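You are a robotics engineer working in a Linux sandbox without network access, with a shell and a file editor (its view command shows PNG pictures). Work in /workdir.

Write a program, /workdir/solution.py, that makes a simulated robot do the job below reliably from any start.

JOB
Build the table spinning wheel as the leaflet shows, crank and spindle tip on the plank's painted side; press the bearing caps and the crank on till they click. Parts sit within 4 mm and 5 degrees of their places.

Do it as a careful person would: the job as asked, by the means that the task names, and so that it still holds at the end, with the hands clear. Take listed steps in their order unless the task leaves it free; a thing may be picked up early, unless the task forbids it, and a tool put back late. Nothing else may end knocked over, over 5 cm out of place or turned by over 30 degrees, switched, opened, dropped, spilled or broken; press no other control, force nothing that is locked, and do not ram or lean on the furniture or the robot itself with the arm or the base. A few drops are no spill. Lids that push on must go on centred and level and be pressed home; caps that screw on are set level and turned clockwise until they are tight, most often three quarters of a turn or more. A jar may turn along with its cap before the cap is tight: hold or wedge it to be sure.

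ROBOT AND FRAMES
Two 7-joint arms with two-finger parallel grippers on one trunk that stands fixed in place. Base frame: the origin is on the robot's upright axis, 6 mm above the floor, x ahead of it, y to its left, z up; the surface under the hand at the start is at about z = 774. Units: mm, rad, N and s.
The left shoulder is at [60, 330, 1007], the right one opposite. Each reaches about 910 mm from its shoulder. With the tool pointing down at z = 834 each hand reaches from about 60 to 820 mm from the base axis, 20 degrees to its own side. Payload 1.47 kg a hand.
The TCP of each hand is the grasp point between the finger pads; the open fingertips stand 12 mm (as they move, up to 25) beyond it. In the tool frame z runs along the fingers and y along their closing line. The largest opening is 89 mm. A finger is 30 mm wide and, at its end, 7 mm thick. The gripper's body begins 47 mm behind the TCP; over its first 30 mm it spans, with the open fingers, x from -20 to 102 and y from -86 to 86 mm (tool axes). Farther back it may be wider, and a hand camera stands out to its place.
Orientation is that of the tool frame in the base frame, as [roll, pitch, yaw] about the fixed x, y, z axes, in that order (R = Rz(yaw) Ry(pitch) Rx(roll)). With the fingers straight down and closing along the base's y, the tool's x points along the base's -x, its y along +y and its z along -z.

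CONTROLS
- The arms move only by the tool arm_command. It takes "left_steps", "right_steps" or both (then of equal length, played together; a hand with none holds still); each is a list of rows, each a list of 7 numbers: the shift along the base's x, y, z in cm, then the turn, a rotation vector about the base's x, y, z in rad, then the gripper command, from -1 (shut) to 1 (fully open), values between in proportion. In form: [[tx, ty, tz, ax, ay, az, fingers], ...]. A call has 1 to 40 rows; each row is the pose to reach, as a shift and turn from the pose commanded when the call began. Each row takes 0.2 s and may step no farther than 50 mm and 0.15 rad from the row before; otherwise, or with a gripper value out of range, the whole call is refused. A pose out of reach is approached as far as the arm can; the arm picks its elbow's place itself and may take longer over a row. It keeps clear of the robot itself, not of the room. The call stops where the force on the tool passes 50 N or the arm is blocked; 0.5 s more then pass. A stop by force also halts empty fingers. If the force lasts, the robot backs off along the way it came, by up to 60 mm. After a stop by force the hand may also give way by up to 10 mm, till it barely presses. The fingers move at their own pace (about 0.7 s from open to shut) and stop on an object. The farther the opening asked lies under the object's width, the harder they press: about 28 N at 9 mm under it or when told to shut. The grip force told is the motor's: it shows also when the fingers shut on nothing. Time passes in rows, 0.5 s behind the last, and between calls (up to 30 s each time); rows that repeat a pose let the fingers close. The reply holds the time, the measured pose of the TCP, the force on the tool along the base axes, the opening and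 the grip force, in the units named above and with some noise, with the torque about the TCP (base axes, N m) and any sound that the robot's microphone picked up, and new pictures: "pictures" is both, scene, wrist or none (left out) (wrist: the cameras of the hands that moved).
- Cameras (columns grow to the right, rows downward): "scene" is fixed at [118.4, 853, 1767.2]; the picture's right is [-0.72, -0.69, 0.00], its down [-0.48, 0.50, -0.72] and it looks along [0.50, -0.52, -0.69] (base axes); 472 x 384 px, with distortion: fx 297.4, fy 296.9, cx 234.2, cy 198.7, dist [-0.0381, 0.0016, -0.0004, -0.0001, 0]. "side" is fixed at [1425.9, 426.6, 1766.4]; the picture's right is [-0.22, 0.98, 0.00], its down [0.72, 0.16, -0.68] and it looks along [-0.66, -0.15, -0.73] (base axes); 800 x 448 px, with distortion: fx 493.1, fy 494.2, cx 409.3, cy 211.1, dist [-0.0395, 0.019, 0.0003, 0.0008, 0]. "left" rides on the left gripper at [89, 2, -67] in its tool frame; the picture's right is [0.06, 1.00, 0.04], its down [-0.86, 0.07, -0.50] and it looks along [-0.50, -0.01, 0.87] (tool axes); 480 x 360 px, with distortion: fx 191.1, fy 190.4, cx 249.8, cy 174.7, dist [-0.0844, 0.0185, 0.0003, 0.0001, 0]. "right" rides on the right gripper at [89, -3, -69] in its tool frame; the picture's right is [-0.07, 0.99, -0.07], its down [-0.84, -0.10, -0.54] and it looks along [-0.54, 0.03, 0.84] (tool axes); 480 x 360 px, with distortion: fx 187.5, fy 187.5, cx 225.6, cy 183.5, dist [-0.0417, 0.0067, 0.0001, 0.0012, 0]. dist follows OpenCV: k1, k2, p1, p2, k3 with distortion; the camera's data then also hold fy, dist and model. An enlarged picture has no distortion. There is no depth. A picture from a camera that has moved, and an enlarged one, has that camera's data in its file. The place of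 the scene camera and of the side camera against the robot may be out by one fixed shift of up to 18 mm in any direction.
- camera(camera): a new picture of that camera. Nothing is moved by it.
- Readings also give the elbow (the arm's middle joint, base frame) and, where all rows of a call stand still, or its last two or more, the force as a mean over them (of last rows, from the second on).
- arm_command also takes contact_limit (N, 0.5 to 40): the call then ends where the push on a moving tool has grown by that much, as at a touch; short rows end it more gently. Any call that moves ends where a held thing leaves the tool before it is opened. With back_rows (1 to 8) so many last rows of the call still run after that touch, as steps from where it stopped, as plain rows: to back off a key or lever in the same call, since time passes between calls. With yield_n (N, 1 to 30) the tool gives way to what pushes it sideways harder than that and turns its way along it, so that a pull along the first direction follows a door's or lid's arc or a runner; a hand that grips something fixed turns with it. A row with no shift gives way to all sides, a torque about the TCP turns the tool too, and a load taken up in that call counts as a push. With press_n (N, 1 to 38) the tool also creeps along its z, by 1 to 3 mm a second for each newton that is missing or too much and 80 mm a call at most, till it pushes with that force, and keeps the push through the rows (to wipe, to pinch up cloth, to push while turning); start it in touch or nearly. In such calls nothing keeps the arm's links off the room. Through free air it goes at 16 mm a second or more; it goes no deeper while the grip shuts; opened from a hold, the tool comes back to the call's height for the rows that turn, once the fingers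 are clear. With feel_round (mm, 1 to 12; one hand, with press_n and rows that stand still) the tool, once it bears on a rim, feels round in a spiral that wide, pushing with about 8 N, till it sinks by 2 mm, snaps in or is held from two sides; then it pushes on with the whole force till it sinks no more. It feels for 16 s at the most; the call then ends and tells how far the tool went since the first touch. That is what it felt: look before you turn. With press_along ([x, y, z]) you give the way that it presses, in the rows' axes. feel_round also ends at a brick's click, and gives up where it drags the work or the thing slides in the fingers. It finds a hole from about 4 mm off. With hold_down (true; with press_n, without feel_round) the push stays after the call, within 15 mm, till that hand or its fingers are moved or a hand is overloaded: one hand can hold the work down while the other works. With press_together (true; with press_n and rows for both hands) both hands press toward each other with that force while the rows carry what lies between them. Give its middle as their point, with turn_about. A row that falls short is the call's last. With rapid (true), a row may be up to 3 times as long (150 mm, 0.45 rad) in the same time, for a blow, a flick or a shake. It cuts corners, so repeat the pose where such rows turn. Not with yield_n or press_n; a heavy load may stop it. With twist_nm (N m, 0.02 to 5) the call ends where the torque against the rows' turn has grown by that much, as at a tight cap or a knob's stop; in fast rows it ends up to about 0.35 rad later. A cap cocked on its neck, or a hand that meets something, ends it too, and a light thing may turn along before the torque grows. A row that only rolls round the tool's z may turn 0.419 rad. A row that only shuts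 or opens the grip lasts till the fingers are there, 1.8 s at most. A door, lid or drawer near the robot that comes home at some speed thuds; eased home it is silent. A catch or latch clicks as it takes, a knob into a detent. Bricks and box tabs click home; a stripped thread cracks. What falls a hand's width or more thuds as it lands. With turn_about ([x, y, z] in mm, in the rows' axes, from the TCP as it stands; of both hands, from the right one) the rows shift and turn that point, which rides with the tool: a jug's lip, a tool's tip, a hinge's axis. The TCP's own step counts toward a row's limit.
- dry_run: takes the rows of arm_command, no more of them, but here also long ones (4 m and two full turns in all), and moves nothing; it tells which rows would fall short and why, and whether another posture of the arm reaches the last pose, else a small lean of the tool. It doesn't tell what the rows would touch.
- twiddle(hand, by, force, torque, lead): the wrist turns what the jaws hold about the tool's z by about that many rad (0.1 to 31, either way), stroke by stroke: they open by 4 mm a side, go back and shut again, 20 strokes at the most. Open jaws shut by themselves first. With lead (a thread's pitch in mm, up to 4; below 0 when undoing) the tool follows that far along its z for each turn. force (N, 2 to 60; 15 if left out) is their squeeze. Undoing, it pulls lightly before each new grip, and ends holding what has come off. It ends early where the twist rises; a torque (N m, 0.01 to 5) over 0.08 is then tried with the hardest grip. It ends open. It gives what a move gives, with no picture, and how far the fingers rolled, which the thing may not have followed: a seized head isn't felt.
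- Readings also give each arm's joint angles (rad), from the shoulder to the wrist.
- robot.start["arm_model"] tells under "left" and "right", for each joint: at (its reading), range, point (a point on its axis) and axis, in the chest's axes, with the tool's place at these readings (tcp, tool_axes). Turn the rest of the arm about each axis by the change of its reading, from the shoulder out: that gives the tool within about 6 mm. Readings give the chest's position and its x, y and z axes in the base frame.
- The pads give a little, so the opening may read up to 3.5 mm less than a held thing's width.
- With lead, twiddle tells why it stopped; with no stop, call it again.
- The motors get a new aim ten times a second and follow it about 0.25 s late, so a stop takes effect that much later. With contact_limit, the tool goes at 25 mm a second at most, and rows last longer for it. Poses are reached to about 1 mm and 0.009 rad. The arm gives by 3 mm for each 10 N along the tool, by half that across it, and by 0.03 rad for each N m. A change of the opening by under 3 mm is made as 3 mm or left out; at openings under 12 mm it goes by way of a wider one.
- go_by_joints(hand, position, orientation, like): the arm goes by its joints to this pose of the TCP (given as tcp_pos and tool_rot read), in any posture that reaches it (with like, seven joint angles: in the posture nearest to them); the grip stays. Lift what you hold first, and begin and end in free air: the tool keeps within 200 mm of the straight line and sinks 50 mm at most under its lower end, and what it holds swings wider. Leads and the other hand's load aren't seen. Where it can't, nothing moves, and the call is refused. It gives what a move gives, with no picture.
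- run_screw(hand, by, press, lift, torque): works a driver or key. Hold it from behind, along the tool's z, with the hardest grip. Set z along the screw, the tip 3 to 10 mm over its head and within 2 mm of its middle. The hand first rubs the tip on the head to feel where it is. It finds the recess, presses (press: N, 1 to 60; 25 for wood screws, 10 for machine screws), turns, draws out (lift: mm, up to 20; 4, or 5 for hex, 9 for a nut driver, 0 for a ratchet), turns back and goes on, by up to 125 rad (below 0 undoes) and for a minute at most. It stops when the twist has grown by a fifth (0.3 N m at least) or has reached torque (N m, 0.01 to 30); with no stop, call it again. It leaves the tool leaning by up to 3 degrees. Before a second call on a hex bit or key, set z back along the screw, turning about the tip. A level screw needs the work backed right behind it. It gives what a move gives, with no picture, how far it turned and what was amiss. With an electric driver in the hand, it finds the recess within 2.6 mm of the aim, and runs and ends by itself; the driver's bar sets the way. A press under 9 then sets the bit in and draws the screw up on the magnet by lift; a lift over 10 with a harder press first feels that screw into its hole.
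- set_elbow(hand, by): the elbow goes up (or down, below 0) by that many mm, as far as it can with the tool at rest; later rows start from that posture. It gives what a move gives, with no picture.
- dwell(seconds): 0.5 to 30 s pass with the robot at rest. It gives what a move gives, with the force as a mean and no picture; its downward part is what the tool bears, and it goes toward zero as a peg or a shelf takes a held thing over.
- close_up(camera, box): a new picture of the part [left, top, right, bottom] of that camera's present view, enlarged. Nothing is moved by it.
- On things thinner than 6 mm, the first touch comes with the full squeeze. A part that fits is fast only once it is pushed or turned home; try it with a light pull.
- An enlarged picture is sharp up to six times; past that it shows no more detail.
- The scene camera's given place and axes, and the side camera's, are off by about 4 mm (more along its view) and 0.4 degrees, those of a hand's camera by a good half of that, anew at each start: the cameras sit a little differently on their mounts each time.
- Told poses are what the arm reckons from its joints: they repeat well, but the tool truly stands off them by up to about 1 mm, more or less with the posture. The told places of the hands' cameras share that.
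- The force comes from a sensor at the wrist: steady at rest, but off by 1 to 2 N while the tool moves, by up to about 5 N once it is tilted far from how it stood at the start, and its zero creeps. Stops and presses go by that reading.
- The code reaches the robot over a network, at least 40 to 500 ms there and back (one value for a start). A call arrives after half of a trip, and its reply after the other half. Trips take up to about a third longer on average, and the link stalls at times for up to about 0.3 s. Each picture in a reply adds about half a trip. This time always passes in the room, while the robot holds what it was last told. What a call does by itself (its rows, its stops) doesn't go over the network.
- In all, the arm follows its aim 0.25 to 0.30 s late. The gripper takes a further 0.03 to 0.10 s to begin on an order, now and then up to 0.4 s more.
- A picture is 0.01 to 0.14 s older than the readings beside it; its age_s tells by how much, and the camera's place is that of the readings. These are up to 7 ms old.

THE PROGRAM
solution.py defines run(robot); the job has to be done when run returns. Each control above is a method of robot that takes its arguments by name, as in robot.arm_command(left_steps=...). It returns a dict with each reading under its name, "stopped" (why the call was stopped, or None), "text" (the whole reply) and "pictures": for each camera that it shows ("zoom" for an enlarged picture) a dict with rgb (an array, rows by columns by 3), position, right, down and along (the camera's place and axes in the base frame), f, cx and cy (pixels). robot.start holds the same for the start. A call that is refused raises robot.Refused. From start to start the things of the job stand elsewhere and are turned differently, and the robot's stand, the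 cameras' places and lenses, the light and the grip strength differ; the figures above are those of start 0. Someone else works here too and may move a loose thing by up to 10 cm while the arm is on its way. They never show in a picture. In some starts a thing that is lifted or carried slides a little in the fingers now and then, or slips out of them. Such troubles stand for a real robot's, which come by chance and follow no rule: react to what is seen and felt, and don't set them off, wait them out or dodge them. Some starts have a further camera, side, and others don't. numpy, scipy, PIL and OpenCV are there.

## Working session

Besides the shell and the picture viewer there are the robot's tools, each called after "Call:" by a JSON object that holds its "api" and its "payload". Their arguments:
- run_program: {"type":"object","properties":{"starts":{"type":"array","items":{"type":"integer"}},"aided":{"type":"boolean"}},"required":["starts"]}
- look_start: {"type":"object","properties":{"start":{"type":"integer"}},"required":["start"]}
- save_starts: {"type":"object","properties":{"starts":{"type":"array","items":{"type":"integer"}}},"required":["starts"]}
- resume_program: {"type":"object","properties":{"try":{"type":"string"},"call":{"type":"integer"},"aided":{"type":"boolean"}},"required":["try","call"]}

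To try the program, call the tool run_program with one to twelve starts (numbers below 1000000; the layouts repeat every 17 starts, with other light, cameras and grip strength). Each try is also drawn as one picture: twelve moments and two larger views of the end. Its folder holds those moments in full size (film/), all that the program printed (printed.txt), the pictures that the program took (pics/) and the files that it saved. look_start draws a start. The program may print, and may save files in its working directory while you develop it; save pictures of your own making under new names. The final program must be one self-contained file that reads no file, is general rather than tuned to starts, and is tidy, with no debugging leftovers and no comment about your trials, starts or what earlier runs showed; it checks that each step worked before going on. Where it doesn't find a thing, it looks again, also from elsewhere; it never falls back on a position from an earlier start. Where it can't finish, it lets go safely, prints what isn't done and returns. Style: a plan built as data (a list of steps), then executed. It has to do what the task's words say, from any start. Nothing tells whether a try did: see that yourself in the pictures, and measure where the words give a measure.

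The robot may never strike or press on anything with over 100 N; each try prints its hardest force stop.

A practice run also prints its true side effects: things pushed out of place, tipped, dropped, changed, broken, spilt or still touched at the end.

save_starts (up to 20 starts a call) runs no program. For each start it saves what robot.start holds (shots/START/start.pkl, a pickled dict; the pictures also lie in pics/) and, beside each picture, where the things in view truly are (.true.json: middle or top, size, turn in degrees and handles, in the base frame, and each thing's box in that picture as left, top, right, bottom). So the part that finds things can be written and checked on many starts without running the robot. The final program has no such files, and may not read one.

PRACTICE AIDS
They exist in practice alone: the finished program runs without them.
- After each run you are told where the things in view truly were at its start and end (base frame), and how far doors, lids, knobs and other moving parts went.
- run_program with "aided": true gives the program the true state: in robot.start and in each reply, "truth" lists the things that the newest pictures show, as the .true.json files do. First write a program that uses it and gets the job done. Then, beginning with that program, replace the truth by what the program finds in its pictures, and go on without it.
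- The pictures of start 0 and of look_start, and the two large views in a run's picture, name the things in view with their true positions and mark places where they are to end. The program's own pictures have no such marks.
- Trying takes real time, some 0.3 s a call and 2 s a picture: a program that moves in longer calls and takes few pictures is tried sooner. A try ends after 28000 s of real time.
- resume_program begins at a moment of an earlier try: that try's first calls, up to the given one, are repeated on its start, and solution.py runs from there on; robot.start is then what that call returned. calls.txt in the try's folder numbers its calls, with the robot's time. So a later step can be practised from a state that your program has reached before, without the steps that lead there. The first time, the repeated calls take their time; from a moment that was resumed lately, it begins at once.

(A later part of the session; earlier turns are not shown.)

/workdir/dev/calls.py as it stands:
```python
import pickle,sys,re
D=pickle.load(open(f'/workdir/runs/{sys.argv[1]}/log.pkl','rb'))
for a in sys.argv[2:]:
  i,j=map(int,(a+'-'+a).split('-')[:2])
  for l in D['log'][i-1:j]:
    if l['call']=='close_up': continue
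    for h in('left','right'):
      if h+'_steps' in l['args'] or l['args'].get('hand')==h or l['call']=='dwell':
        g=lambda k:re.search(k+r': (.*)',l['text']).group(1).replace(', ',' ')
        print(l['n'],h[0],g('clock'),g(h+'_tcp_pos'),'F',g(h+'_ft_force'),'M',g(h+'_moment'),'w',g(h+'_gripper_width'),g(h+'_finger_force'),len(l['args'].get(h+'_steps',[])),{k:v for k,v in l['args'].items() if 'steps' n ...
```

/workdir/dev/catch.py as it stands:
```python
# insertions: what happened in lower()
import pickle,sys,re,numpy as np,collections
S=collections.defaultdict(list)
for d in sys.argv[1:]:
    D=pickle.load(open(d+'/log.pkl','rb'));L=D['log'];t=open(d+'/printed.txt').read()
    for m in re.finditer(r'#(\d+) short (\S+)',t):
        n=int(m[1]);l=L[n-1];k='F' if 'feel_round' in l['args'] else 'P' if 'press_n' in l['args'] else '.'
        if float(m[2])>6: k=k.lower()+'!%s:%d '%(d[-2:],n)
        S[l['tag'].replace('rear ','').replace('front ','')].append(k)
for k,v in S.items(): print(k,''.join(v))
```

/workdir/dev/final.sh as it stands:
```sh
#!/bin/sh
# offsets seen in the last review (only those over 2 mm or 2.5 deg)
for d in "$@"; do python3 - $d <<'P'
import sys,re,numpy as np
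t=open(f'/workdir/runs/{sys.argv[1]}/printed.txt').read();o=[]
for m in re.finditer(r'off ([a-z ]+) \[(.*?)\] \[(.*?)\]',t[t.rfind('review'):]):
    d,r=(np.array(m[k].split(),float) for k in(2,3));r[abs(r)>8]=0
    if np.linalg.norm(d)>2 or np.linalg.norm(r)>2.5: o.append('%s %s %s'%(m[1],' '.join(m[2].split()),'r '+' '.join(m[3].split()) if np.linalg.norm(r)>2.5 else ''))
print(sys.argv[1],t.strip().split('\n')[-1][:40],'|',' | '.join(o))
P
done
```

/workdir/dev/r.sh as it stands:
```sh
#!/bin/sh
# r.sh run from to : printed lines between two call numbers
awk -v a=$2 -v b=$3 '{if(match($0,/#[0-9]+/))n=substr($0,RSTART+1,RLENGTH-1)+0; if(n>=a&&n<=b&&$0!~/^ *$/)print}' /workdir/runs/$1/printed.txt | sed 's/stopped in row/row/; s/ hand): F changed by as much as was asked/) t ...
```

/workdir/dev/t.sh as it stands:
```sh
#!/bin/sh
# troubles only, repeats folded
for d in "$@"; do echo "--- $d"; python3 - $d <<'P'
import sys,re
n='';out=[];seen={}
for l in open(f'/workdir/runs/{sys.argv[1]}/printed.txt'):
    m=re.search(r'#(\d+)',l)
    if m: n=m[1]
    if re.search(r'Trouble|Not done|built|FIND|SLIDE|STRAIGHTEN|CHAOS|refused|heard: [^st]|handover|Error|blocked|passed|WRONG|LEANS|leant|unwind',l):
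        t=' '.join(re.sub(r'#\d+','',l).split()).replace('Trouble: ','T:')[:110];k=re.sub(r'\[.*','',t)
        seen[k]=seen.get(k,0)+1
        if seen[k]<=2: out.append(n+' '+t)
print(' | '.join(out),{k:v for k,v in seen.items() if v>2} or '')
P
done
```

Call:
{"api": "run_program", "payload": {"starts": [55,48,49,69,53,54,56,58,60,45,47,50]}}

```text
start 55: the program ran to its end; ended at 916 s after 483 calls; force stops 0; side effects: none; picture: runs/026_start55/film.png
truly, at the start (base frame, mm): spinning wheel plank middle [661.0, 78.0, 801.0], turned -147.0 degrees; tall post middle [638.0, 445.0, 839.0], turned 95.0 degrees; short post middle [616.0, -118.0, 812.0], turned 85.0 degrees; tall post middle [646.0, 352.0, 839.0], turned 96.0 degrees; short post middle [609.0, -183.0, 812.0], turned 90.0 degrees; spoked wheel middle [735.0, 406.0, 877.0], turned -85.0 degrees; green spindle middle [741.0, -270.0, 812.0], turned -95.0 degrees; distaff middle [801.0, -140.0, 852.0], turned 38.0 degrees; dressed wool cone middle [733.0, -221.0, 818.0], turned 177.0 degrees; blue yarn bobbin middle [677.0, -107.0, 812.0], turned -105.0 degrees; bearing cap middle [572.0, 431.0, 802.0], turned 25.0 degrees; bearing cap middle [575.0, 321.0, 802.0], turned -82.0 degrees; red crank middle [596.0, -273.0, 809.0], turned -175.0 degrees
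truly, at the end (base frame, mm): spinning wheel plank middle [661.0, 78.0, 801.0], turned -147.0 degrees; tall post middle [709.0, 150.0, 843.0], turned 33.0 degrees; short post middle [557.0, -18.0, 815.0], turned 33.0 degrees; tall post middle [746.0, 92.0, 843.0], turned 33.0 degrees; short post middle [530.0, 23.0, 815.0], turned -147.0 degrees; spoked wheel middle [723.0, 128.0, 897.0], turned -147.0 degrees; green spindle middle [533.0, 18.0, 844.0], turned -147.0 degrees; distaff middle [639.0, 8.0, 855.0], turned 146.0 degrees; dressed wool cone middle [640.0, 9.0, 916.0], turned 135.0 degrees; blue yarn bobbin middle [588.0, 87.0, 816.0], turned 129.0 degrees; bearing cap middle [709.0, 150.0, 912.0], turned -147.0 degrees; bearing cap middle [747.0, 91.0, 912.0], turned 33.0 degrees; red crank middle [690.0, 179.0, 878.0], turned -147.0 degrees; small green t-shirt middle [393.0, 796.0, 805.0], its own corners (two of the hem, then the upper outer ends) [[376.0, 747.0, 777.0], [377.0, 813.0, 777.0], [368.0, 880.0, 777.0], [434.0, 733.0, 777.0]], the middle of its top edge [405.0, 852.0, 798.0], 20% lying open; saffron mortar middle [617.0, 727.0, 804.0], turned -87.0 degrees; small wicker basket middle [388.0, 795.0, 807.0], turned -87.0 degrees
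truly, parts that move: pepper mill crank turns from 0 (shut) to 360 (open) degrees: 0 at the start, 0 to 0 on the way, 0 at the end

start 48: the program ran to its end; ended at 863 s after 433 calls; force stops 0; side effects: none; picture: runs/026_start48/film.png
truly, at the start (base frame, mm): spinning wheel plank middle [510.0, 129.0, 819.0], turned 120.0 degrees; tall post middle [636.0, 518.0, 858.0], turned 99.0 degrees; short post middle [512.0, -160.0, 830.0], turned 98.0 degrees; tall post middle [651.0, 425.0, 858.0], turned 99.0 degrees; short post middle [521.0, -225.0, 830.0], turned 97.0 degrees; spoked wheel middle [736.0, 486.0, 897.0], turned -81.0 degrees; green spindle middle [671.0, -281.0, 831.0], turned -82.0 degrees; distaff middle [700.0, -138.0, 871.0], turned 141.0 degrees; dressed wool cone middle [659.0, -229.0, 837.0], turned -150.0 degrees; blue yarn bobbin middle [567.0, -161.0, 831.0], turned -93.0 degrees; bearing cap middle [584.0, 495.0, 821.0], turned 81.0 degrees; bearing cap middle [578.0, 408.0, 821.0], turned -121.0 degrees; red crank middle [530.0, -305.0, 828.0], turned 80.0 degrees
truly, at the end (base frame, mm): spinning wheel plank middle [510.0, 129.0, 819.0], turned 120.0 degrees; tall post middle [581.0, 77.0, 862.0], turned -59.0 degrees; short post middle [418.0, 239.0, 834.0], turned -60.0 degrees; tall post middle [521.0, 42.0, 862.0], turned 121.0 degrees; short post middle [460.0, 264.0, 834.0], turned -60.0 degrees; spoked wheel middle [558.0, 64.0, 917.0], turned 120.0 degrees; green spindle middle [457.0, 262.0, 863.0], turned 120.0 degrees; distaff middle [441.0, 154.0, 875.0], turned 126.0 degrees; dressed wool cone middle [440.0, 154.0, 936.0], turned 165.0 degrees; blue yarn bobbin middle [523.0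, 202.0, 835.0], turned -167.0 degrees; bearing cap middle [581.0, 77.0, 932.0], turned -59.0 degrees; bearing cap middle [521.0, 42.0, 932.0], turned 121.0 degrees; red crank middle [611.0, 95.0, 898.0], turned 120.0 degrees; saffron mortar middle [638.0, 785.0, 822.0], turned -92.0 degrees; small green t-shirt middle [421.0, 874.0, 823.0], its own corners (two of the hem, then the upper outer ends) [[399.0, 827.0, 796.0], [407.0, 892.0, 795.0], [403.0, 960.0, 795.0], [456.0, 807.0, 795.0]], the middle of its top edge [438.0, 928.0, 816.0], 20% lying open; small wicker basket middle [416.0, 873.0, 826.0], turned -92.0 degrees
truly, parts that move: pepper mill crank turns from 0 (shut) to 360 (open) degrees: 0 at the start, 0 to 0 on the way, 0 at the end

start 49: the program ran to its end; ended at 1134 s after 476 calls; force stops 0; side effects: none; picture: runs/026_start49/film.png
truly, at the start (base frame, mm): spinning wheel plank middle [540.0, 121.0, 818.0], turned 140.0 degrees; tall post middle [649.0, -241.0, 858.0], turned -91.0 degrees; short post middle [678.0, 371.0, 829.0], turned 165.0 degrees; tall post middle [651.0, -145.0, 858.0], turned -91.0 degrees; short post middle [696.0, 436.0, 829.0], turned -106.0 degrees; spoked wheel middle [549.0, -216.0, 892.0], turned 92.0 degrees; green spindle middle [580.0, 548.0, 830.0], turned 74.0 degrees; distaff middle [495.0, 428.0, 871.0], turned -40.0 degrees; dressed wool cone middle [554.0, 491.0, 836.0], turned -51.0 degrees; blue yarn bobbin middle [580.0, 406.0, 830.0], turned -50.0 degrees; bearing cap middle [711.0, -228.0, 820.0], turned -104.0 degrees; bearing cap middle [717.0, -161.0, 820.0], turned 62.0 degrees; red crank middle [690.0, 521.0, 827.0], turned 49.0 degrees; spindle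 parts board middle [605.0, 467.0, 811.0], turned 74.0 degrees; saffron mortar middle [558.0, 797.0, 821.0], turned -88.0 degrees; wheel parts board middle [612.0, -192.0, 844.0], turned 89.0 degrees
truly, at the end (base frame, mm): spinning wheel plank middle [539.0, 122.0, 818.0], turned 139.0 degrees; tall post middle [623.0, 96.0, 861.0], turned -40.0 degrees; short post middle [414.0, 197.0, 833.0], turned 139.0 degrees; tall post middle [578.0, 43.0, 861.0], turned -41.0 degrees; short post middle [446.0, 234.0, 833.0], turned -41.0 degrees; spoked wheel middle [605.0, 75.0, 917.0], turned 139.0 degrees; green spindle middle [443.0, 231.0, 862.0], turned 139.0 degrees; distaff middle [464.0, 123.0, 874.0], turned -96.0 degrees; dressed wool cone middle [464.0, 123.0, 936.0], turned -107.0 degrees; blue yarn bobbin middle [526.0, 196.0, 834.0], turned -76.0 degrees; bearing cap middle [623.0, 96.0, 932.0], turned -40.0 degrees; bearing cap middle [578.0, 43.0, 932.0], turned 139.0 degrees; red crank middle [646.0, 123.0, 898.0], turned 139.0 degrees; saffron mortar middle [558.0, 797.0, 821.0], turned -88.0 degrees; spindle parts board middle [605.0, 465.0, 811.0], turned 74.0 degrees; brass pestle middle [665.0, 771.0, 800.0], turned 168.0 degrees
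truly, parts that move: pepper mill drawer slides from 0 (shut) to 70 (open) mm: -0 at the start, -0 to -0 on the way, -0 at the end

start 69: the program ran to its end; ended at 1035 s after 435 calls; force stops 0; side effects: none; picture: runs/026_start69/film.png
truly, at the start (base frame, mm): spinning wheel plank middle [463.0, 94.0, 817.0], turned -24.0 degrees; tall post middle [587.0, 575.0, 855.0], turned 70.0 degrees; short post middle [520.0, -165.0, 828.0], turned 110.0 degrees; tall post middle [555.0, 487.0, 855.0], turned 70.0 degrees; short post middle [541.0, -227.0, 828.0], turned 110.0 degrees; spoked wheel middle [658.0, 499.0, 894.0], turned -110.0 degrees; green spindle middle [697.0, -250.0, 828.0], turned -70.0 degrees; distaff middle [697.0, -107.0, 868.0], turned 127.0 degrees; dressed wool cone middle [652.0, -204.0, 834.0], turned -103.0 degrees; blue yarn bobbin middle [605.0, -123.0, 828.0], turned 163.0 degrees; bearing cap middle [516.0, 579.0, 819.0], turned 69.0 degrees; bearing cap middle [485.0, 499.0, 819.0], turned 57.0 degrees; red crank middle [571.0, -273.0, 826.0], turned 135.0 degrees; spindle parts board middle [631.0, -200.0, 810.0], turned -70.0 degrees
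truly, at the end (base frame, mm): spinning wheel plank middle [463.0, 94.0, 817.0], turned -24.0 degrees; tall post middle [377.0, 95.0, 859.0], turned -24.0 degrees; short post middle [601.0, 60.0, 832.0], turned 156.0 degrees; tall post middle [404.0, 157.0, 859.0], turned -24.0 degrees; short post middle [581.0, 15.0, 832.0], turned 156.0 degrees; spoked wheel middle [387.0, 119.0, 913.0], turned -24.0 degrees; green spindle middle [584.0, 21.0, 860.0], turned -24.0 degrees; distaff middle [533.0, 114.0, 872.0], turned -122.0 degrees; dressed wool cone middle [533.0, 114.0, 932.0], turned -22.0 degrees; blue yarn bobbin middle [495.0, 28.0, 832.0], turned 64.0 degrees; bearing cap middle [377.0, 95.0, 928.0], turned 156.0 degrees; bearing cap middle [404.0, 157.0, 928.0], turned 157.0 degrees; red crank middle [363.0, 63.0, 895.0], turned -24.0 degrees; wheel parts board middle [606.0, 518.0, 842.0], turned -110.0 degrees; saffron mortar middle [587.0, 814.0, 820.0], turned -90.0 degrees; small green t-shirt middle [368.0, 896.0, 821.0], its own corners (two of the hem, then the upper outer ends) [[348.0, 848.0, 794.0], [353.0, 914.0, 793.0], [347.0, 982.0, 794.0], [405.0, 831.0, 794.0]], the middle of its top edge [383.0, 951.0, 814.0], 20% lying open
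truly, parts that move: pepper mill crank turns from 0 (shut) to 360 (open) degrees: 0 at the start, 0 to 0 on the way, 0 at the end

start 53: the program ran to its end; ended at 916 s after 459 calls; force stops 0; side effects: none; picture: runs/026_start53/film.png
truly, at the start (base frame, mm): spinning wheel plank middle [461.0, -7.0, 819.0], turned -2.0 degrees; tall post middle [607.0, -401.0, 858.0], turned -89.0 degrees; short post middle [704.0, 276.0, 830.0], turned -82.0 degrees; tall post middle [603.0, -306.0, 858.0], turned 90.0 degrees; short post middle [695.0, 342.0, 830.0], turned 8.0 degrees; spoked wheel middle [510.0, -358.0, 897.0], turned 92.0 degrees; green spindle middle [543.0, 397.0, 830.0], turned 98.0 degrees; distaff middle [515.0, 253.0, 871.0], turned 30.0 degrees; dressed wool cone middle [538.0, 309.0, 836.0], turned -93.0 degrees; blue yarn bobbin middle [639.0, 263.0, 831.0], turned -25.0 degrees; bearing cap middle [659.0, -398.0, 820.0], turned -81.0 degrees; bearing cap middle [673.0, -282.0, 820.0], turned -84.0 degrees; red crank middle [654.0, 405.0, 828.0], turned 7.0 degrees; small green t-shirt middle [351.0, 737.0, 822.0], its own corners (two of the hem, then the upper outer ends) [[329.0, 689.0, 795.0], [337.0, 755.0, 795.0], [333.0, 823.0, 795.0], [386.0, 670.0, 795.0]], the middle of its top edge [367.0, 791.0, 815.0], 20% lying open; small wicker basket middle [345.0, 735.0, 825.0], turned -92.0 degrees; saffron mortar middle [568.0, 648.0, 822.0], turned -92.0 degrees
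truly, at the end (base frame, mm): spinning wheel plank middle [461.0, -7.0, 819.0], turned -2.0 degrees; tall post middle [379.0, -38.0, 862.0], turned -2.0 degrees; short post middle [605.0, 11.0, 834.0], turned 178.0 degrees; tall post middle [382.0, 31.0, 862.0], turned 178.0 degrees; short post middle [603.0, -38.0, 834.0], turned -2.0 degrees; spoked wheel middle [380.0, -11.0, 917.0], turned -2.0 degrees; green spindle middle [603.0, -33.0, 863.0], turned -2.0 degrees; distaff middle [521.0, 38.0, 875.0], turned -32.0 degrees; dressed wool cone middle [521.0, 38.0, 936.0], turned -126.0 degrees; blue yarn bobbin middle [516.0, -57.0, 834.0], turned -87.0 degrees; bearing cap middle [379.0, -38.0, 932.0], turned 180.0 degrees; bearing cap middle [382.0, 32.0, 932.0], turned 179.0 degrees; red crank middle [378.0, -74.0, 898.0], turned -2.0 degrees; saffron mortar middle [568.0, 648.0, 822.0], turned -92.0 degrees; small green t-shirt middle [351.0, 737.0, 822.0], its own corners (two of the hem, then the upper outer ends) [[329.0, 689.0, 795.0], [337.0, 755.0, 795.0], [333.0, 823.0, 795.0], [386.0, 670.0, 795.0]], the middle of its top edge [367.0, 791.0, 815.0], 20% lying open; small wicker basket middle [345.0, 735.0, 825.0], turned -92.0 degrees
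truly, parts that move: pepper mill drawer slides from 0 (shut) to 70 (open) mm: -0 at the start, -0 to -0 on the way, -0 at the end

start 54: the program ran to its end; ended at 880 s after 454 calls; force stops 0; side effects: none; picture: runs/026_start54/film.png
truly, at the start (base frame, mm): spinning wheel plank middle [542.0, 63.0, 820.0], turned 123.0 degrees; tall post middle [715.0, 442.0, 860.0], turned 75.0 degrees; short post middle [570.0, -214.0, 831.0], turned 87.0 degrees; tall post middle [689.0, 347.0, 860.0], turned 75.0 degrees; short post middle [572.0, -283.0, 831.0], turned 97.0 degrees; spoked wheel middle [796.0, 369.0, 901.0], turned -105.0 degrees; green spindle middle [720.0, -358.0, 832.0], turned -89.0 degrees; distaff middle [767.0, -214.0, 874.0], turned -126.0 degrees; dressed wool cone middle [687.0, -263.0, 838.0], turned -18.0 degrees; blue yarn bobbin middle [640.0, -196.0, 832.0], turned 43.0 degrees; bearing cap middle [637.0, 445.0, 821.0], turned -39.0 degrees; bearing cap middle [636.0, 365.0, 821.0], turned -58.0 degrees; red crank middle [603.0, -348.0, 829.0], turned -13.0 degrees; spindle parts board middle [670.0, -285.0, 812.0], turned -89.0 degrees
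truly, at the end (base frame, mm): spinning wheel plank middle [542.0, 63.0, 820.0], turned 123.0 degrees; tall post middle [617.0, 11.0, 864.0], turned 123.0 degrees; short post middle [440.0, 174.0, 835.0], turned 123.0 degrees; tall post middle [557.0, -27.0, 864.0], turned -57.0 degrees; short post middle [483.0, 201.0, 835.0], turned 123.0 degrees; spoked wheel middle [594.0, -4.0, 921.0], turned 123.0 degrees; green spindle middle [480.0, 199.0, 865.0], turned 123.0 degrees; distaff middle [468.0, 86.0, 877.0], turned -138.0 degrees; dressed wool cone middle [469.0, 86.0, 941.0], turned 30.0 degrees; blue yarn bobbin middle [552.0, 139.0, 836.0], turned 76.0 degrees; bearing cap middle [617.0, 11.0, 937.0], turned -56.0 degrees; bearing cap middle [557.0, -27.0, 937.0], turned 123.0 degrees; red crank middle [648.0, 31.0, 902.0], turned 123.0 degrees; small green t-shirt middle [512.0, 772.0, 822.0], its own corners (two of the hem, then the upper outer ends) [[487.0, 726.0, 795.0], [499.0, 791.0, 794.0], [500.0, 859.0, 794.0], [543.0, 703.0, 794.0]], the middle of its top edge [532.0, 825.0, 815.0], 20% lying open; small wicker basket middle [507.0, 771.0, 825.0], turned -96.0 degrees; saffron mortar middle [722.0, 669.0, 821.0], turned -96.0 degrees
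truly, parts that move: pepper mill crank turns from 0 (shut) to 360 (open) degrees: 0 at the start, 0 to 0 on the way, 0 at the end

start 56: the program ran to its end; ended at 1032 s after 464 calls; force stops 0; side effects: none; picture: runs/026_start56/film.png
truly, at the start (base frame, mm): spinning wheel plank middle [525.0, 22.0, 816.0], turned -21.0 degrees; tall post middle [553.0, 473.0, 856.0], turned 99.0 degrees; short post middle [525.0, -226.0, 828.0], turned -177.0 degrees; tall post middle [568.0, 378.0, 856.0], turned 99.0 degrees; short post middle [529.0, -293.0, 827.0], turned -88.0 degrees; spoked wheel middle [655.0, 441.0, 895.0], turned -81.0 degrees; green spindle middle [676.0, -363.0, 828.0], turned -87.0 degrees; distaff middle [718.0, -220.0, 869.0], turned 151.0 degrees; dressed wool cone middle [644.0, -277.0, 834.0], turned 2.0 degrees; blue yarn bobbin middle [590.0, -244.0, 828.0], turned 111.0 degrees; bearing cap middle [485.0, 441.0, 818.0], turned 33.0 degrees; bearing cap middle [488.0, 364.0, 818.0], turned 123.0 degrees; red crank middle [524.0, -380.0, 825.0], turned -93.0 degrees; spindle parts board middle [625.0, -293.0, 809.0], turned -87.0 degrees
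truly, at the end (base frame, mm): spinning wheel plank middle [525.0, 22.0, 816.0], turned -21.0 degrees; tall post middle [436.0, 18.0, 860.0], turned -21.0 degrees; short post middle [669.0, -6.0, 831.0], turned 159.0 degrees; tall post middle [460.0, 83.0, 860.0], turned 159.0 degrees; short post middle [651.0, -53.0, 831.0], turned 159.0 degrees; spoked wheel middle [446.0, 44.0, 916.0], turned -20.0 degrees; green spindle middle [653.0, -49.0, 861.0], turned -21.0 degrees; distaff middle [596.0, 46.0, 873.0], turned 176.0 degrees; dressed wool cone middle [596.0, 46.0, 935.0], turned 88.0 degrees; blue yarn bobbin middle [562.0, -43.0, 832.0], turned 46.0 degrees; bearing cap middle [436.0, 18.0, 931.0], turned -21.0 degrees; bearing cap middle [460.0, 83.0, 931.0], turned 160.0 degrees; red crank middle [424.0, -15.0, 897.0], turned -20.0 degrees; saffron mortar middle [545.0, 701.0, 819.0], turned -87.0 degrees; small green t-shirt middle [322.0, 772.0, 819.0], its own corners (two of the hem, then the upper outer ends) [[304.0, 723.0, 792.0], [306.0, 788.0, 792.0], [297.0, 856.0, 792.0], [362.0, 708.0, 792.0]], the middle of its top edge [333.0, 827.0, 812.0], 20% lying open; brass pestle middle [652.0, 676.0, 797.0], turned 169.0 degrees
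truly, parts that move: pepper mill crank turns from 0 (shut) to 360 (open) degrees: 0 at the start, 0 to 0 on the way, 0 at the end

start 58: the program ran to its end; ended at 790 s after 420 calls; force stops 0; side effects: none; picture: runs/026_start58/film.png
truly, at the start (base frame, mm): spinning wheel plank middle [484.0, 149.0, 807.0], turned 158.0 degrees; tall post middle [610.0, 486.0, 846.0], turned 93.0 degrees; short post middle [508.0, -141.0, 818.0], turned -98.0 degrees; tall post middle [615.0, 390.0, 846.0], turned 93.0 degrees; short post middle [502.0, -207.0, 818.0], turned 85.0 degrees; spoked wheel middle [707.0, 443.0, 885.0], turned -87.0 degrees; green spindle middle [637.0, -295.0, 818.0], turned -95.0 degrees; distaff middle [697.0, -161.0, 858.0], turned -19.0 degrees; dressed wool cone middle [629.0, -199.0, 824.0], turned -99.0 degrees; blue yarn bobbin middle [598.0, -155.0, 818.0], turned 161.0 degrees; bearing cap middle [546.0, 503.0, 808.0], turned 165.0 degrees; bearing cap middle [537.0, 397.0, 808.0], turned 85.0 degrees; red crank middle [501.0, -269.0, 815.0], turned 79.0 degrees; spindle parts board middle [597.0, -220.0, 799.0], turned -95.0 degrees
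truly, at the end (base frame, mm): spinning wheel plank middle [484.0, 150.0, 807.0], turned 158.0 degrees; tall post middle [572.0, 151.0, 849.0], turned -22.0 degrees; short post middle [342.0, 179.0, 821.0], turned -21.0 degrees; tall post middle [547.0, 88.0, 849.0], turned -22.0 degrees; short post middle [361.0, 225.0, 821.0], turned 158.0 degrees; spoked wheel middle [562.0, 126.0, 905.0], turned 158.0 degrees; green spindle middle [359.0, 222.0, 850.0], turned 158.0 degrees; distaff middle [413.0, 127.0, 862.0], turned -55.0 degrees; dressed wool cone middle [413.0, 127.0, 924.0], turned -16.0 degrees; blue yarn bobbin middle [449.0, 215.0, 822.0], turned -115.0 degrees; bearing cap middle [572.0, 151.0, 920.0], turned -22.0 degrees; bearing cap middle [547.0, 88.0, 920.0], turned -22.0 degrees; red crank middle [586.0, 184.0, 886.0], turned 158.0 degrees; small green t-shirt middle [433.0, 876.0, 810.0], its own corners (two of the hem, then the upper outer ends) [[410.0, 829.0, 783.0], [420.0, 894.0, 782.0], [418.0, 963.0, 782.0], [466.0, 808.0, 782.0]], the middle of its top edge [451.0, 930.0, 803.0], 20% lying open; saffron mortar middle [647.0, 780.0, 809.0], turned -94.0 degrees; small wicker basket middle [428.0, 875.0, 813.0], turned -94.0 degrees
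truly, parts that move: pepper mill crank turns from 0 (shut) to 360 (open) degrees: 0 at the start, 0 to 0 on the way, 0 at the end

start 60: the program ran to its end; ended at 857 s after 446 calls; force stops 0; side effects: none; picture: runs/026_start60/film.png
truly, at the start (base frame, mm): spinning wheel plank middle [626.0, -100.0, 811.0], turned 98.0 degrees; tall post middle [577.0, -413.0, 852.0], turned 83.0 degrees; short post middle [611.0, 337.0, 822.0], turned -100.0 degrees; tall post middle [566.0, -511.0, 852.0], turned 83.0 degrees; short post middle [598.0, 269.0, 823.0], turned -11.0 degrees; spoked wheel middle [669.0, -473.0, 892.0], turned -97.0 degrees; green spindle middle [728.0, 164.0, 823.0], turned -101.0 degrees; distaff middle [804.0, 296.0, 865.0], turned 53.0 degrees; dressed wool cone middle [735.0, 264.0, 829.0], turned -171.0 degrees; blue yarn bobbin middle [696.0, 331.0, 823.0], turned -97.0 degrees; bearing cap middle [512.0, -425.0, 813.0], turned 33.0 degrees; bearing cap middle [504.0, -493.0, 813.0], turned -177.0 degrees; red crank middle [587.0, 204.0, 820.0], turned -163.0 degrees; spindle parts board middle [694.0, 246.0, 803.0], turned -101.0 degrees; wheel parts board middle [611.0, -466.0, 838.0], turned -97.0 degrees
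truly, at the end (base frame, mm): spinning wheel plank middle [626.0, -100.0, 811.0], turned 98.0 degrees; tall post middle [603.0, -187.0, 855.0], turned -82.0 degrees; short post middle [631.0, 51.0, 826.0], turned -82.0 degrees; tall post middle [673.0, -178.0, 855.0], turned -82.0 degrees; short post middle [580.0, 43.0, 826.0], turned -82.0 degrees; spoked wheel middle [646.0, -181.0, 913.0], turned 97.0 degrees; green spindle middle [626.0, 50.0, 856.0], turned 98.0 degrees; distaff middle [569.0, -48.0, 869.0], turned -29.0 degrees; dressed wool cone middle [569.0, -48.0, 932.0], turned -179.0 degrees; blue yarn bobbin middle [666.0, -34.0, 827.0], turned 168.0 degrees; bearing cap middle [603.0, -187.0, 928.0], turned 99.0 degrees; bearing cap middle [673.0, -178.0, 928.0], turned -82.0 degrees; red crank middle [710.0, -172.0, 893.0], turned 97.0 degrees; small green t-shirt middle [468.0, 660.0, 813.0], its own corners (two of the hem, then the upper outer ends) [[443.0, 614.0, 786.0], [455.0, 679.0, 785.0], [456.0, 747.0, 786.0], [498.0, 591.0, 786.0]], the middle of its top edge [488.0, 713.0, 806.0], 20% lying open; small wicker basket middle [462.0, 659.0, 816.0], turned -96.0 degrees; saffron mortar middle [677.0, 556.0, 812.0], turned -96.0 degrees
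truly, parts that move: pepper mill crank turns from 0 (shut) to 360 (open) degrees: 0 at the start, 0 to 0 on the way, 0 at the end; pepper mill drawer slides from 0 (shut) to 70 (open) mm: -0 at the start, -0 to -0 on the way, -0 at the end

start 45: the program ran to its end; ended at 940 s after 446 calls; force stops 0; side effects: none; picture: runs/026_start45/film.png
truly, at the start (base frame, mm): spinning wheel plank middle [489.0, 77.0, 819.0], turned 73.0 degrees; tall post middle [665.0, -321.0, 858.0], turned -110.0 degrees; short post middle [744.0, 298.0, 830.0], turned -101.0 degrees; tall post middle [698.0, -230.0, 858.0], turned -107.0 degrees; short post middle [753.0, 365.0, 830.0], turned 172.0 degrees; spoked wheel middle [591.0, -244.0, 898.0], turned 70.0 degrees; green spindle middle [621.0, 461.0, 830.0], turned 82.0 degrees; distaff middle [553.0, 329.0, 871.0], turned -116.0 degrees; dressed wool cone middle [602.0, 398.0, 836.0], turned -154.0 degrees; blue yarn bobbin middle [683.0, 297.0, 830.0], turned -1.0 degrees; bearing cap middle [729.0, -319.0, 820.0], turned -20.0 degrees; bearing cap middle [767.0, -259.0, 820.0], turned -79.0 degrees; red crank middle [765.0, 432.0, 827.0], turned 48.0 degrees; spindle parts board middle [658.0, 383.0, 811.0], turned 82.0 degrees; wheel parts board middle [645.0, -263.0, 845.0], turned 70.0 degrees
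truly, at the end (base frame, mm): spinning wheel plank middle [489.0, 77.0, 819.0], turned 73.0 degrees; tall post middle [499.0, -12.0, 862.0], turned -107.0 degrees; short post middle [507.0, 223.0, 834.0], turned -107.0 degrees; tall post middle [432.0, 8.0, 862.0], turned -107.0 degrees; short post middle [555.0, 208.0, 834.0], turned 73.0 degrees; spoked wheel middle [473.0, -5.0, 918.0], turned 74.0 degrees; green spindle middle [552.0, 209.0, 863.0], turned 73.0 degrees; distaff middle [459.0, 146.0, 875.0], turned -147.0 degrees; dressed wool cone middle [460.0, 146.0, 938.0], turned 159.0 degrees; blue yarn bobbin middle [552.0, 119.0, 834.0], turned -2.0 degrees; bearing cap middle [499.0, -12.0, 934.0], turned 73.0 degrees; bearing cap middle [432.0, 8.0, 934.0], turned -106.0 degrees; red crank middle [534.0, -22.0, 899.0], turned 74.0 degrees; saffron mortar middle [595.0, 706.0, 821.0], turned -88.0 degrees; small green t-shirt middle [372.0, 779.0, 822.0], its own corners (two of the hem, then the upper outer ends) [[354.0, 730.0, 794.0], [356.0, 795.0, 794.0], [348.0, 863.0, 794.0], [412.0, 715.0, 794.0]], the middle of its top edge [384.0, 834.0, 815.0], 20% lying open; small wicker basket middle [367.0, 777.0, 824.0], turned -88.0 degrees
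truly, parts that move: pepper mill drawer slides from 0 (shut) to 70 (open) mm: -0 at the start, -0 to -0 on the way, -0 at the end

start 47: the program ran to its end; ended at 949 s after 439 calls; force stops 0; side effects: none; picture: runs/026_start47/film.png
truly, at the start (base frame, mm): spinning wheel plank middle [524.0, 12.0, 813.0], turned 22.0 degrees; tall post middle [650.0, 389.0, 852.0], turned 104.0 degrees; short post middle [557.0, -269.0, 824.0], turned 5.0 degrees; tall post middle [673.0, 296.0, 852.0], turned 104.0 degrees; short post middle [563.0, -335.0, 824.0], turned 95.0 degrees; spoked wheel middle [754.0, 365.0, 891.0], turned -76.0 degrees; green spindle middle [711.0, -398.0, 825.0], turned -85.0 degrees; distaff middle [747.0, -257.0, 865.0], turned -87.0 degrees; dressed wool cone middle [700.0, -347.0, 830.0], turned 72.0 degrees; blue yarn bobbin middle [646.0, -290.0, 825.0], turned 19.0 degrees; bearing cap middle [586.0, 355.0, 815.0], turned -31.0 degrees; bearing cap middle [613.0, 265.0, 815.0], turned 171.0 degrees; red crank middle [556.0, -414.0, 822.0], turned 12.0 degrees; spindle parts board middle [658.0, -331.0, 806.0], turned -85.0 degrees
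truly, at the end (base frame, mm): spinning wheel plank middle [524.0, 12.0, 813.0], turned 22.0 degrees; tall post middle [463.0, -50.0, 856.0], turned -158.0 degrees; short post middle [647.0, 89.0, 828.0], turned 22.0 degrees; tall post middle [437.0, 14.0, 856.0], turned -158.0 degrees; short post middle [666.0, 43.0, 828.0], turned 22.0 degrees; spoked wheel middle [453.0, -25.0, 911.0], turned 22.0 degrees; green spindle middle [664.0, 48.0, 857.0], turned 22.0 degrees; distaff middle [559.0, 77.0, 869.0], turned -169.0 degrees; dressed wool cone middle [559.0, 77.0, 930.0], turned 175.0 degrees; blue yarn bobbin middle [595.0, -10.0, 829.0], turned 10.0 degrees; bearing cap middle [463.0, -50.0, 926.0], turned -158.0 degrees; bearing cap middle [437.0, 14.0, 926.0], turned -158.0 degrees; red crank middle [475.0, -83.0, 892.0], turned 22.0 degrees; small green t-shirt middle [460.0, 759.0, 817.0], its own corners (two of the hem, then the upper outer ends) [[437.0, 713.0, 789.0], [446.0, 778.0, 789.0], [444.0, 846.0, 789.0], [493.0, 692.0, 789.0]], the middle of its top edge [477.0, 813.0, 810.0], 20% lying open; small wicker basket middle [454.0, 758.0, 819.0], turned -93.0 degrees; saffron mortar middle [674.0, 665.0, 816.0], turned -93.0 degrees
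truly, parts that move: pepper mill crank turns from 0 (shut) to 360 (open) degrees: 0 at the start, 0 to 0 on the way, 0 at the end

start 50: the program ran to its end; ended at 851 s after 431 calls; force stops 0; side effects: none; picture: runs/026_start50/film.png
truly, at the start (base frame, mm): spinning wheel plank middle [542.0, 167.0, 807.0], turned 15.0 degrees; tall post middle [568.0, 520.0, 847.0], turned 106.0 degrees; short post middle [551.0, -125.0, 818.0], turned 95.0 degrees; tall post middle [595.0, 425.0, 847.0], turned 106.0 degrees; short post middle [562.0, -193.0, 818.0], turned 99.0 degrees; spoked wheel middle [676.0, 499.0, 887.0], turned -74.0 degrees; green spindle middle [720.0, -246.0, 818.0], turned -81.0 degrees; distaff middle [746.0, -97.0, 860.0], turned -14.0 degrees; dressed wool cone middle [689.0, -177.0, 824.0], turned 22.0 degrees; blue yarn bobbin middle [614.0, -123.0, 819.0], turned 153.0 degrees; bearing cap middle [499.0, 488.0, 808.0], turned 65.0 degrees; bearing cap middle [545.0, 400.0, 808.0], turned 51.0 degrees; red crank middle [582.0, -239.0, 816.0], turned 121.0 degrees; spindle parts board middle [660.0, -181.0, 799.0], turned -81.0 degrees
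truly, at the end (base frame, mm): spinning wheel plank middle [542.0, 167.0, 807.0], turned 15.0 degrees; tall post middle [470.0, 111.0, 851.0], turned 15.0 degrees; short post middle [678.0, 230.0, 822.0], turned 15.0 degrees; tall post middle [452.0, 180.0, 851.0], turned -165.0 degrees; short post middle [692.0, 180.0, 822.0], turned 15.0 degrees; spoked wheel middle [463.0, 138.0, 908.0], turned 15.0 degrees; green spindle middle [691.0, 184.0, 852.0], turned 15.0 degrees; distaff middle [587.0, 230.0, 864.0], turned -77.0 degrees; dressed wool cone middle [587.0, 230.0, 928.0], turned 127.0 degrees; blue yarn bobbin middle [612.0, 135.0, 822.0], turned 32.0 degrees; bearing cap middle [470.0, 111.0, 924.0], turned 14.0 degrees; bearing cap middle [452.0, 180.0, 924.0], turned -165.0 degrees; red crank middle [480.0, 76.0, 889.0], turned 15.0 degrees; saffron mortar middle [514.0, 771.0, 808.0], turned -84.0 degrees; brass pestle middle [623.0, 753.0, 787.0], turned 172.0 degrees; pepper mill crank middle [813.0, 753.0, 968.0], turned to 0.0 degrees (shut 0.0, open 360.0)
truly, parts that move: pepper mill crank turns from 0 (shut) to 360 (open) degrees: 0 at the start, 0 to 0 on the way, 0 at the end
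```

```bash
cd /workdir; R=$(cd runs; ls -d 026*); sh dev/t.sh $R; sh dev/final.sh $R; python3 dev/catch.py runs/026*; ls runs/026_start50; cp src/*.py bak/ctx6/
```

```text
--- 026_start45
433 SLIDE [ 2.9 -2.5 0. -0. -0. 0.4] | 443 The spinning wheel is built. 
--- 026_start47
43 unwind right [ 1.6 -0.3 -2. 1.4 -0.3 1.6 0.2] | 436 The spinning wheel is built. 
--- 026_start48
213 handover lean [45, 0] open 32 | 430 The spinning wheel is built. 
--- 026_start49
199 unwind right [ 0.2 0.3 -1.1 1.4 0.3 1.6 -0.2] | 473 The spinning wheel is built. 
--- 026_start50
 unwind right [ 0.3 0.4 -1.3 1.4 0.4 1.7 -0.3] | 351 T:the distaff does not go in | 379 T:the distaff is not seen in its place | 428 The spinning wheel is built. 
--- 026_start53
177 T:the front tall post is not seen in its place | 456 The spinning wheel is built. 
--- 026_start54
 unwind right [ 0.3 0.4 -1.3 1.4 0.4 1.7 -0.3] | 451 The spinning wheel is built. 
--- 026_start55
223 unwind right [ 0.2 0.3 -1. 1.4 0.2 1.6 -0.2] | 246 T:the crank has slid in the fingers | 260 T:the crank has to be taken anew | 312 unwind left [ 0.3 0.3 -1.1 1.4 0.3 1.6 -0.2] | 480 The spinning wheel is built. 
--- 026_start56
 unwind right [ 0.4 0.4 -1.3 1.4 0.4 1.6 -0.3] | 461 The spinning wheel is built. 
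--- 026_start58
 unwind right [ 0.3 0.4 -1.3 1.4 0.4 1.7 -0.3] | 241 unwind left [ 1.7 -0.2 -2.2 1.4 -0.2 1.6 0.1] | 417 The spinning wheel is built. 
--- 026_start60
 unwind right [ 0.3 0.4 -1.3 1.4 0.4 1.7 -0.3] | 105 unwind right [-1.6 0.3 1.2 1.4 -0.3 1.6 0.1] | 223 handover lean [38, 60] open 33 | 396 unwind left [-1.7 0.5 1.4 1.4 -0.5 1.7 0.3] | 443 The spinning wheel is built. 
--- 026_start69
 unwind left [ 0.4 0.4 -1.3 1.4 0.4 1.7 -0.3] | 44 unwind right [ 0.3 0.3 -1.2 1.4 0.3 1.6 -0.3] | 330 unwind right [-1.7 0.5 1.5 1.4 -0.5 1.7 0.3] | 432 The spinning wheel is built. 
026_start45 The spinning wheel is built. | 
026_start47 The spinning wheel is built. | 
026_start48 The spinning wheel is built. | 
026_start49 The spinning wheel is built. | front short post 0.5 -0.6 -0.4 r 1. 0.7 2.5
026_start50 The spinning wheel is built. | 
026_start53 The spinning wheel is built. | 
026_start54 The spinning wheel is built. | 
026_start55 The spinning wheel is built. | front cap -1. -2. -0.7 
026_start56 The spinning wheel is built. | crank 0.8 1.5 -1.9 
026_start58 The spinning wheel is built. | 
026_start60 The spinning wheel is built. | rear cap 0. -1.2 -1.8  | crank 0.4 -1.6 -1.4  | spindle -0.5 -1. -1.7  | distaff 1.7 -1. -0.5  | wool cone 2.5 -0.7 -0.4 
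026_start69 The spinning wheel is built. | spindle -0.3 1.8 -0.9 
tall post ........................
wheel ............
cap .........................
crank ..........P.....P..P
short post PP...P.F.PP.PPPP.PPP....
spindle ............
distaff P...f!50:350 PP.P....
wool cone ............
bobbin ..PF........
calls.txt
film
film.png
log.pkl
pics
printed.txt
solution.py
```

View /workdir/runs/026_start49/film.png

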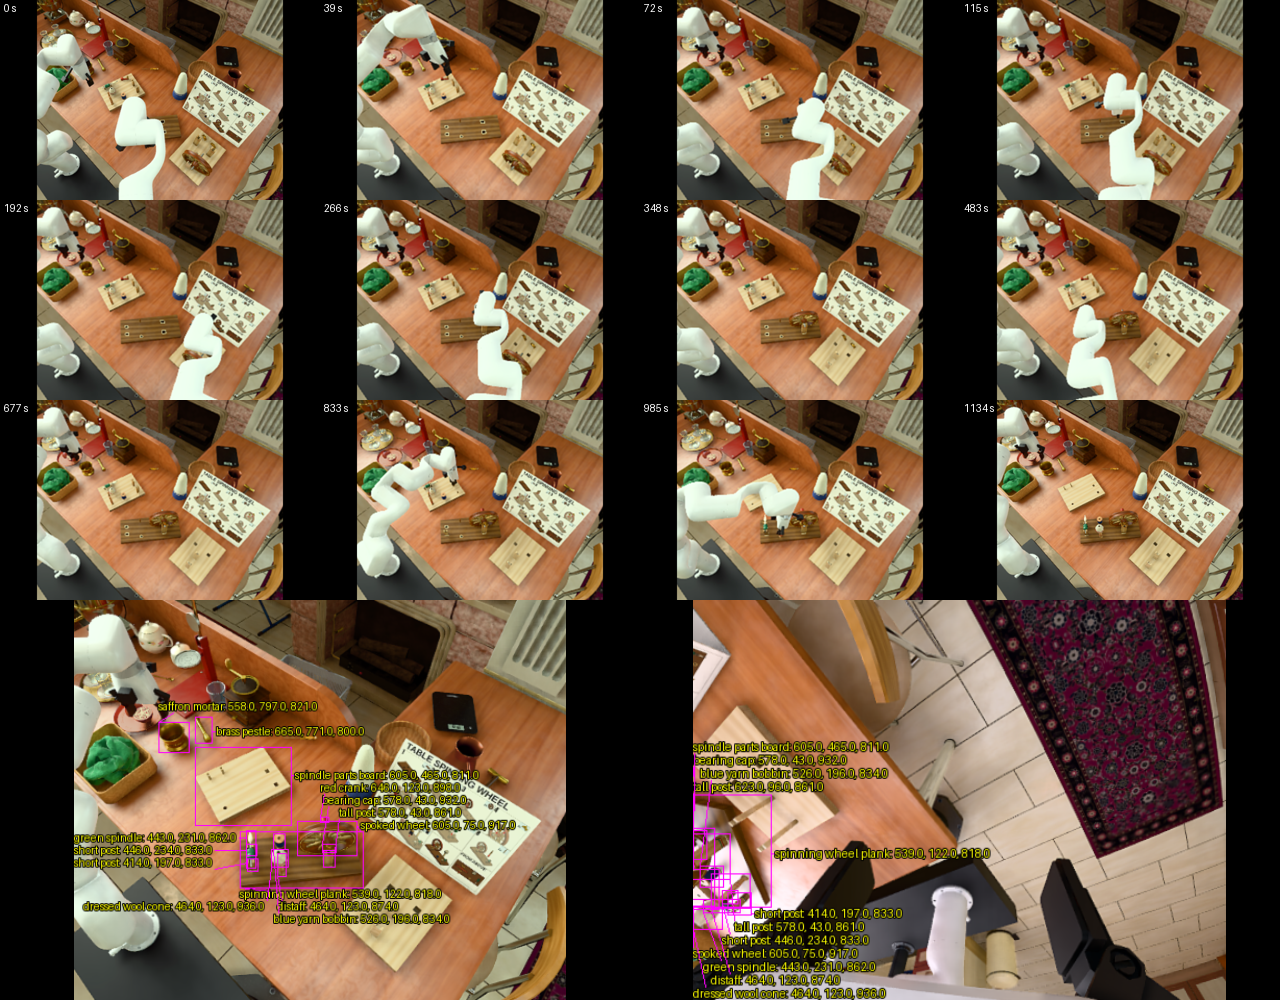

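```bash
cd /workdir && ls runs/026_start50/film | head -30 | tr '\n' ' '; tail -3 runs/026_start50/calls.txt | cut -c1-200; sh dev/r.sh 026_start50 310 392 | grep -v 'slab'; python3 dev/calls.py 026_start50 322-364 | grep -v ' 3 $' | cut -c1-150
```

```text
00_0s.png 01_27s.png 02_56s.png 03_102s.png 04_161s.png 05_203s.png 06_267s.png 07_339s.png 08_425s.png 09_584s.png 10_727s.png 11_851s.png 429 845.2 s arm_command
430 846.3 s arm_command
431 850.7 s arm_command
 #311 see distaff 0.62 d[ 1.3 -1.7 0. ] r[-0. 0. 0.1] 
 #317 see HELD distaff 0.56 d[ 0.3 -0.2 -0. ] r[ 0.1 0.3 -0.1] 
 #325 see HELD distaff 0.65 d[ 1.1 -0.4 0.3] r[-0.2 -1.3 0.1] 
 #326 see plank 0.85 d[-1.1 0.4 -0. ] r[ 0. -0. 0.1] 
 #330 row 5 (left) touch [-0.3, -0.4, 0.0]
 #336 row 5 (left) touch [-0.4, -0.6, 0.1]
 #340 row 5 (left) touch [-0.7, -1.2, 0.4]
 #348 row 5 (left) touch [-0.3, -0.5, 0.3]
 #350 the left tool went since the first touch: [-3.3, -2.1, -4.9] [1.8, -2.2, 0.9]
 #350 short 9.5 w 9.3
 #351 see HELD distaff 0.67 d[ 0.1 -0. -0.3] r[-0. -0.4 0. ] 
Trouble: the distaff does not go in
== #351 review
 #358 see HELD distaff 0.65 d[ 0.2 -0.2 -0.2] r[ 0.3 0.2 -0.3] 
 #359 see plank 0.83 d[-0. 0.2 -0. ] r[ 0. -0. -0.1] 
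 #361 row 6 (left) touch [-0.9, -0.5, 0.5]
 #362 short -3.0 w 9.3
 #366 see distaff 0.67 d[ 1.1 2.3 -1. ] r[-0.9 0.7 -0. ] 
 off distaff [ 1.5 1.3 -1. ] [-0.9 1.1 -0. ] 
== #366 t=713 wool cone
 pick right lean [30, 29] open 55
 #370 see wool cone 0.69 d[ 0.8 -0.9 0. ] r[-0. 0. 0.] 
 #375 see HELD wool cone 0.48 d[ 1.1 0.2 -0.8] r[ 0. -0.6 0. ] 
 #378 see HELD wool cone 0.48 d[ 0.4 0.3 -0.1] r[-0.1 -0.1 -0. ] 
 #379 see distaff 0.24 d[ 0. 2.5 -0. ] r[ 0. -0. -0.9] 
Trouble: the distaff is not seen in its place
== #379 review
 #383 see HELD wool cone 0.46 d[ 0.7 0.2 -0.2] r[-0.1 -0.1 -0. ] 
 #384 see distaff 0.33 d[ 0.1 2.6 -0. ] r[-0. -0. 0.6] 
 #386 row 22 (right) touch [0.1, 0.7, 0.7]
 #386 short 0.2 w 45.0
 #390 see wool cone 0.59 d[-1.3 -0.8 0.2] r[ 0.6 -1.1 0.1] 
 off wool cone [-1.1 0.5 0.2] [ 0.3 -1.1 0. ] 
== #390 t=757 bobbin
 pick left lean [15, 15] open 43
322 l 626.4 [743.8 -94.3 1009.8] F [-0.3 -0.9 -0.1] M [0.08 0.0 0.05] w 9.3 27.8 6 
323 l 629.7 [589.3 233.2 1010.4] F [-0.2 -0.3 -0.3] M [0.03 0.0 0.0] w 9.3 27.7 13 
324 l 632.5 [589.0 232.8 958.1] F [-0.5 -0.4 -0.5] M [0.03 -0.02 0.01] w 9.3 27.8 3 {'contact_limit': 5.0}
330 l 638.8 [587.7 232.9 947.0] F [-0.3 -0.4 0.0] M [0.04 -0.03 0.0] w 9.3 28.1 10 {'contact_limit': 5.0}
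331 l 642.4 [588.0 233.1 947.0] F [-1.4 -0.7 9.0] M [0.04 0.13 -0.02] w 9.3 28.3 15 {'press_n': 9, 'press_along': [9.497990569398682e-07, 1.7284242953
336 l 649.2 [588.3 231.4 946.9] F [-0.4 -0.6 0.1] M [0.05 -0.05 0.01] w 9.3 27.2 10 {'contact_limit': 5.0}
337 l 652.9 [589.4 231.2 946.9] F [-2.1 -0.4 8.9] M [0.01 0.16 0.02] w 9.3 27.8 15 {'press_n': 9, 'press_along': [9.497990569398682e-07, 1.72842429533
340 l 657.1 [585.8 231.8 945.5] F [-0.7 -1.2 0.4] M [0.05 -0.08 0.01] w 9.3 28.1 10 {'contact_limit': 5.0}
341 l 660.8 [586.4 232.5 945.2] F [-2.0 -1.9 8.0] M [-0.2 0.15 0.02] w 9.3 28.2 15 {'press_n': 9, 'press_along': [9.497990569398682e-07, 1.72842429533
348 l 670.0 [588.7 234.8 946.9] F [-0.3 -0.5 0.3] M [0.06 -0.04 0.0] w 9.3 27.9 10 {'contact_limit': 5.0}
349 l 673.7 [588.8 235.0 946.9] F [-1.3 -0.5 8.9] M [0.03 0.09 0.01] w 9.3 27.7 15 {'press_n': 9, 'press_along': [9.497990569398682e-07, 1.72842429533
350 l 690.5 [585.6 232.9 941.9] F [1.8 -2.2 0.9] M [-0.11 -0.35 0.0] w 9.3 28.1 15 {'press_n': 9, 'press_along': [9.497990569398682e-07, 1.72842429533
353 l 694.0 [587.2 234.6 1010.9] F [-0.6 -0.7 -0.1] M [0.11 -0.06 0.0] w 9.3 27.8 5 
354 l 695.1 [586.9 234.4 1010.4] F [-0.6 -0.7 0.1] M [0.12 -0.07 0.01] w 9.3 27.7 2 
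355 r 696.2 [469.9 -639.9 1126.7] F [0.2 0.1 0.3] M [-0.01 0.01 0.01] w 88.7 0.0 2 
357 l 700.3 [588.8 232.7 958.8] F [-0.4 -0.3 -0.1] M [0.05 -0.03 0.01] w 9.3 28.0 3 {'contact_limit': 5.0}
361 l 704.2 [588.2 232.8 945.2] F [-0.9 -0.5 0.5] M [0.05 -0.05 0.03] w 9.3 27.5 10 {'contact_limit': 5.0}
362 l 707.9 [587.9 232.4 929.4] F [-3.1 -1.6 8.2] M [-0.06 0.3 -0.03] w 9.3 28.1 15 {'press_n': 9, 'press_along': [2.338761008428409e-06, 3.3108159553
363 l 709.6 [588.3 232.6 929.4] F [-0.4 -1.0 0.0] M [0.12 -0.03 -0.03] w 19.5 0.0 2 
364 l 711.3 [588.5 232.9 975.4] F [-0.1 -0.5 -0.1] M [0.06 0.0 -0.02] w 19.5 0.0 5 
```

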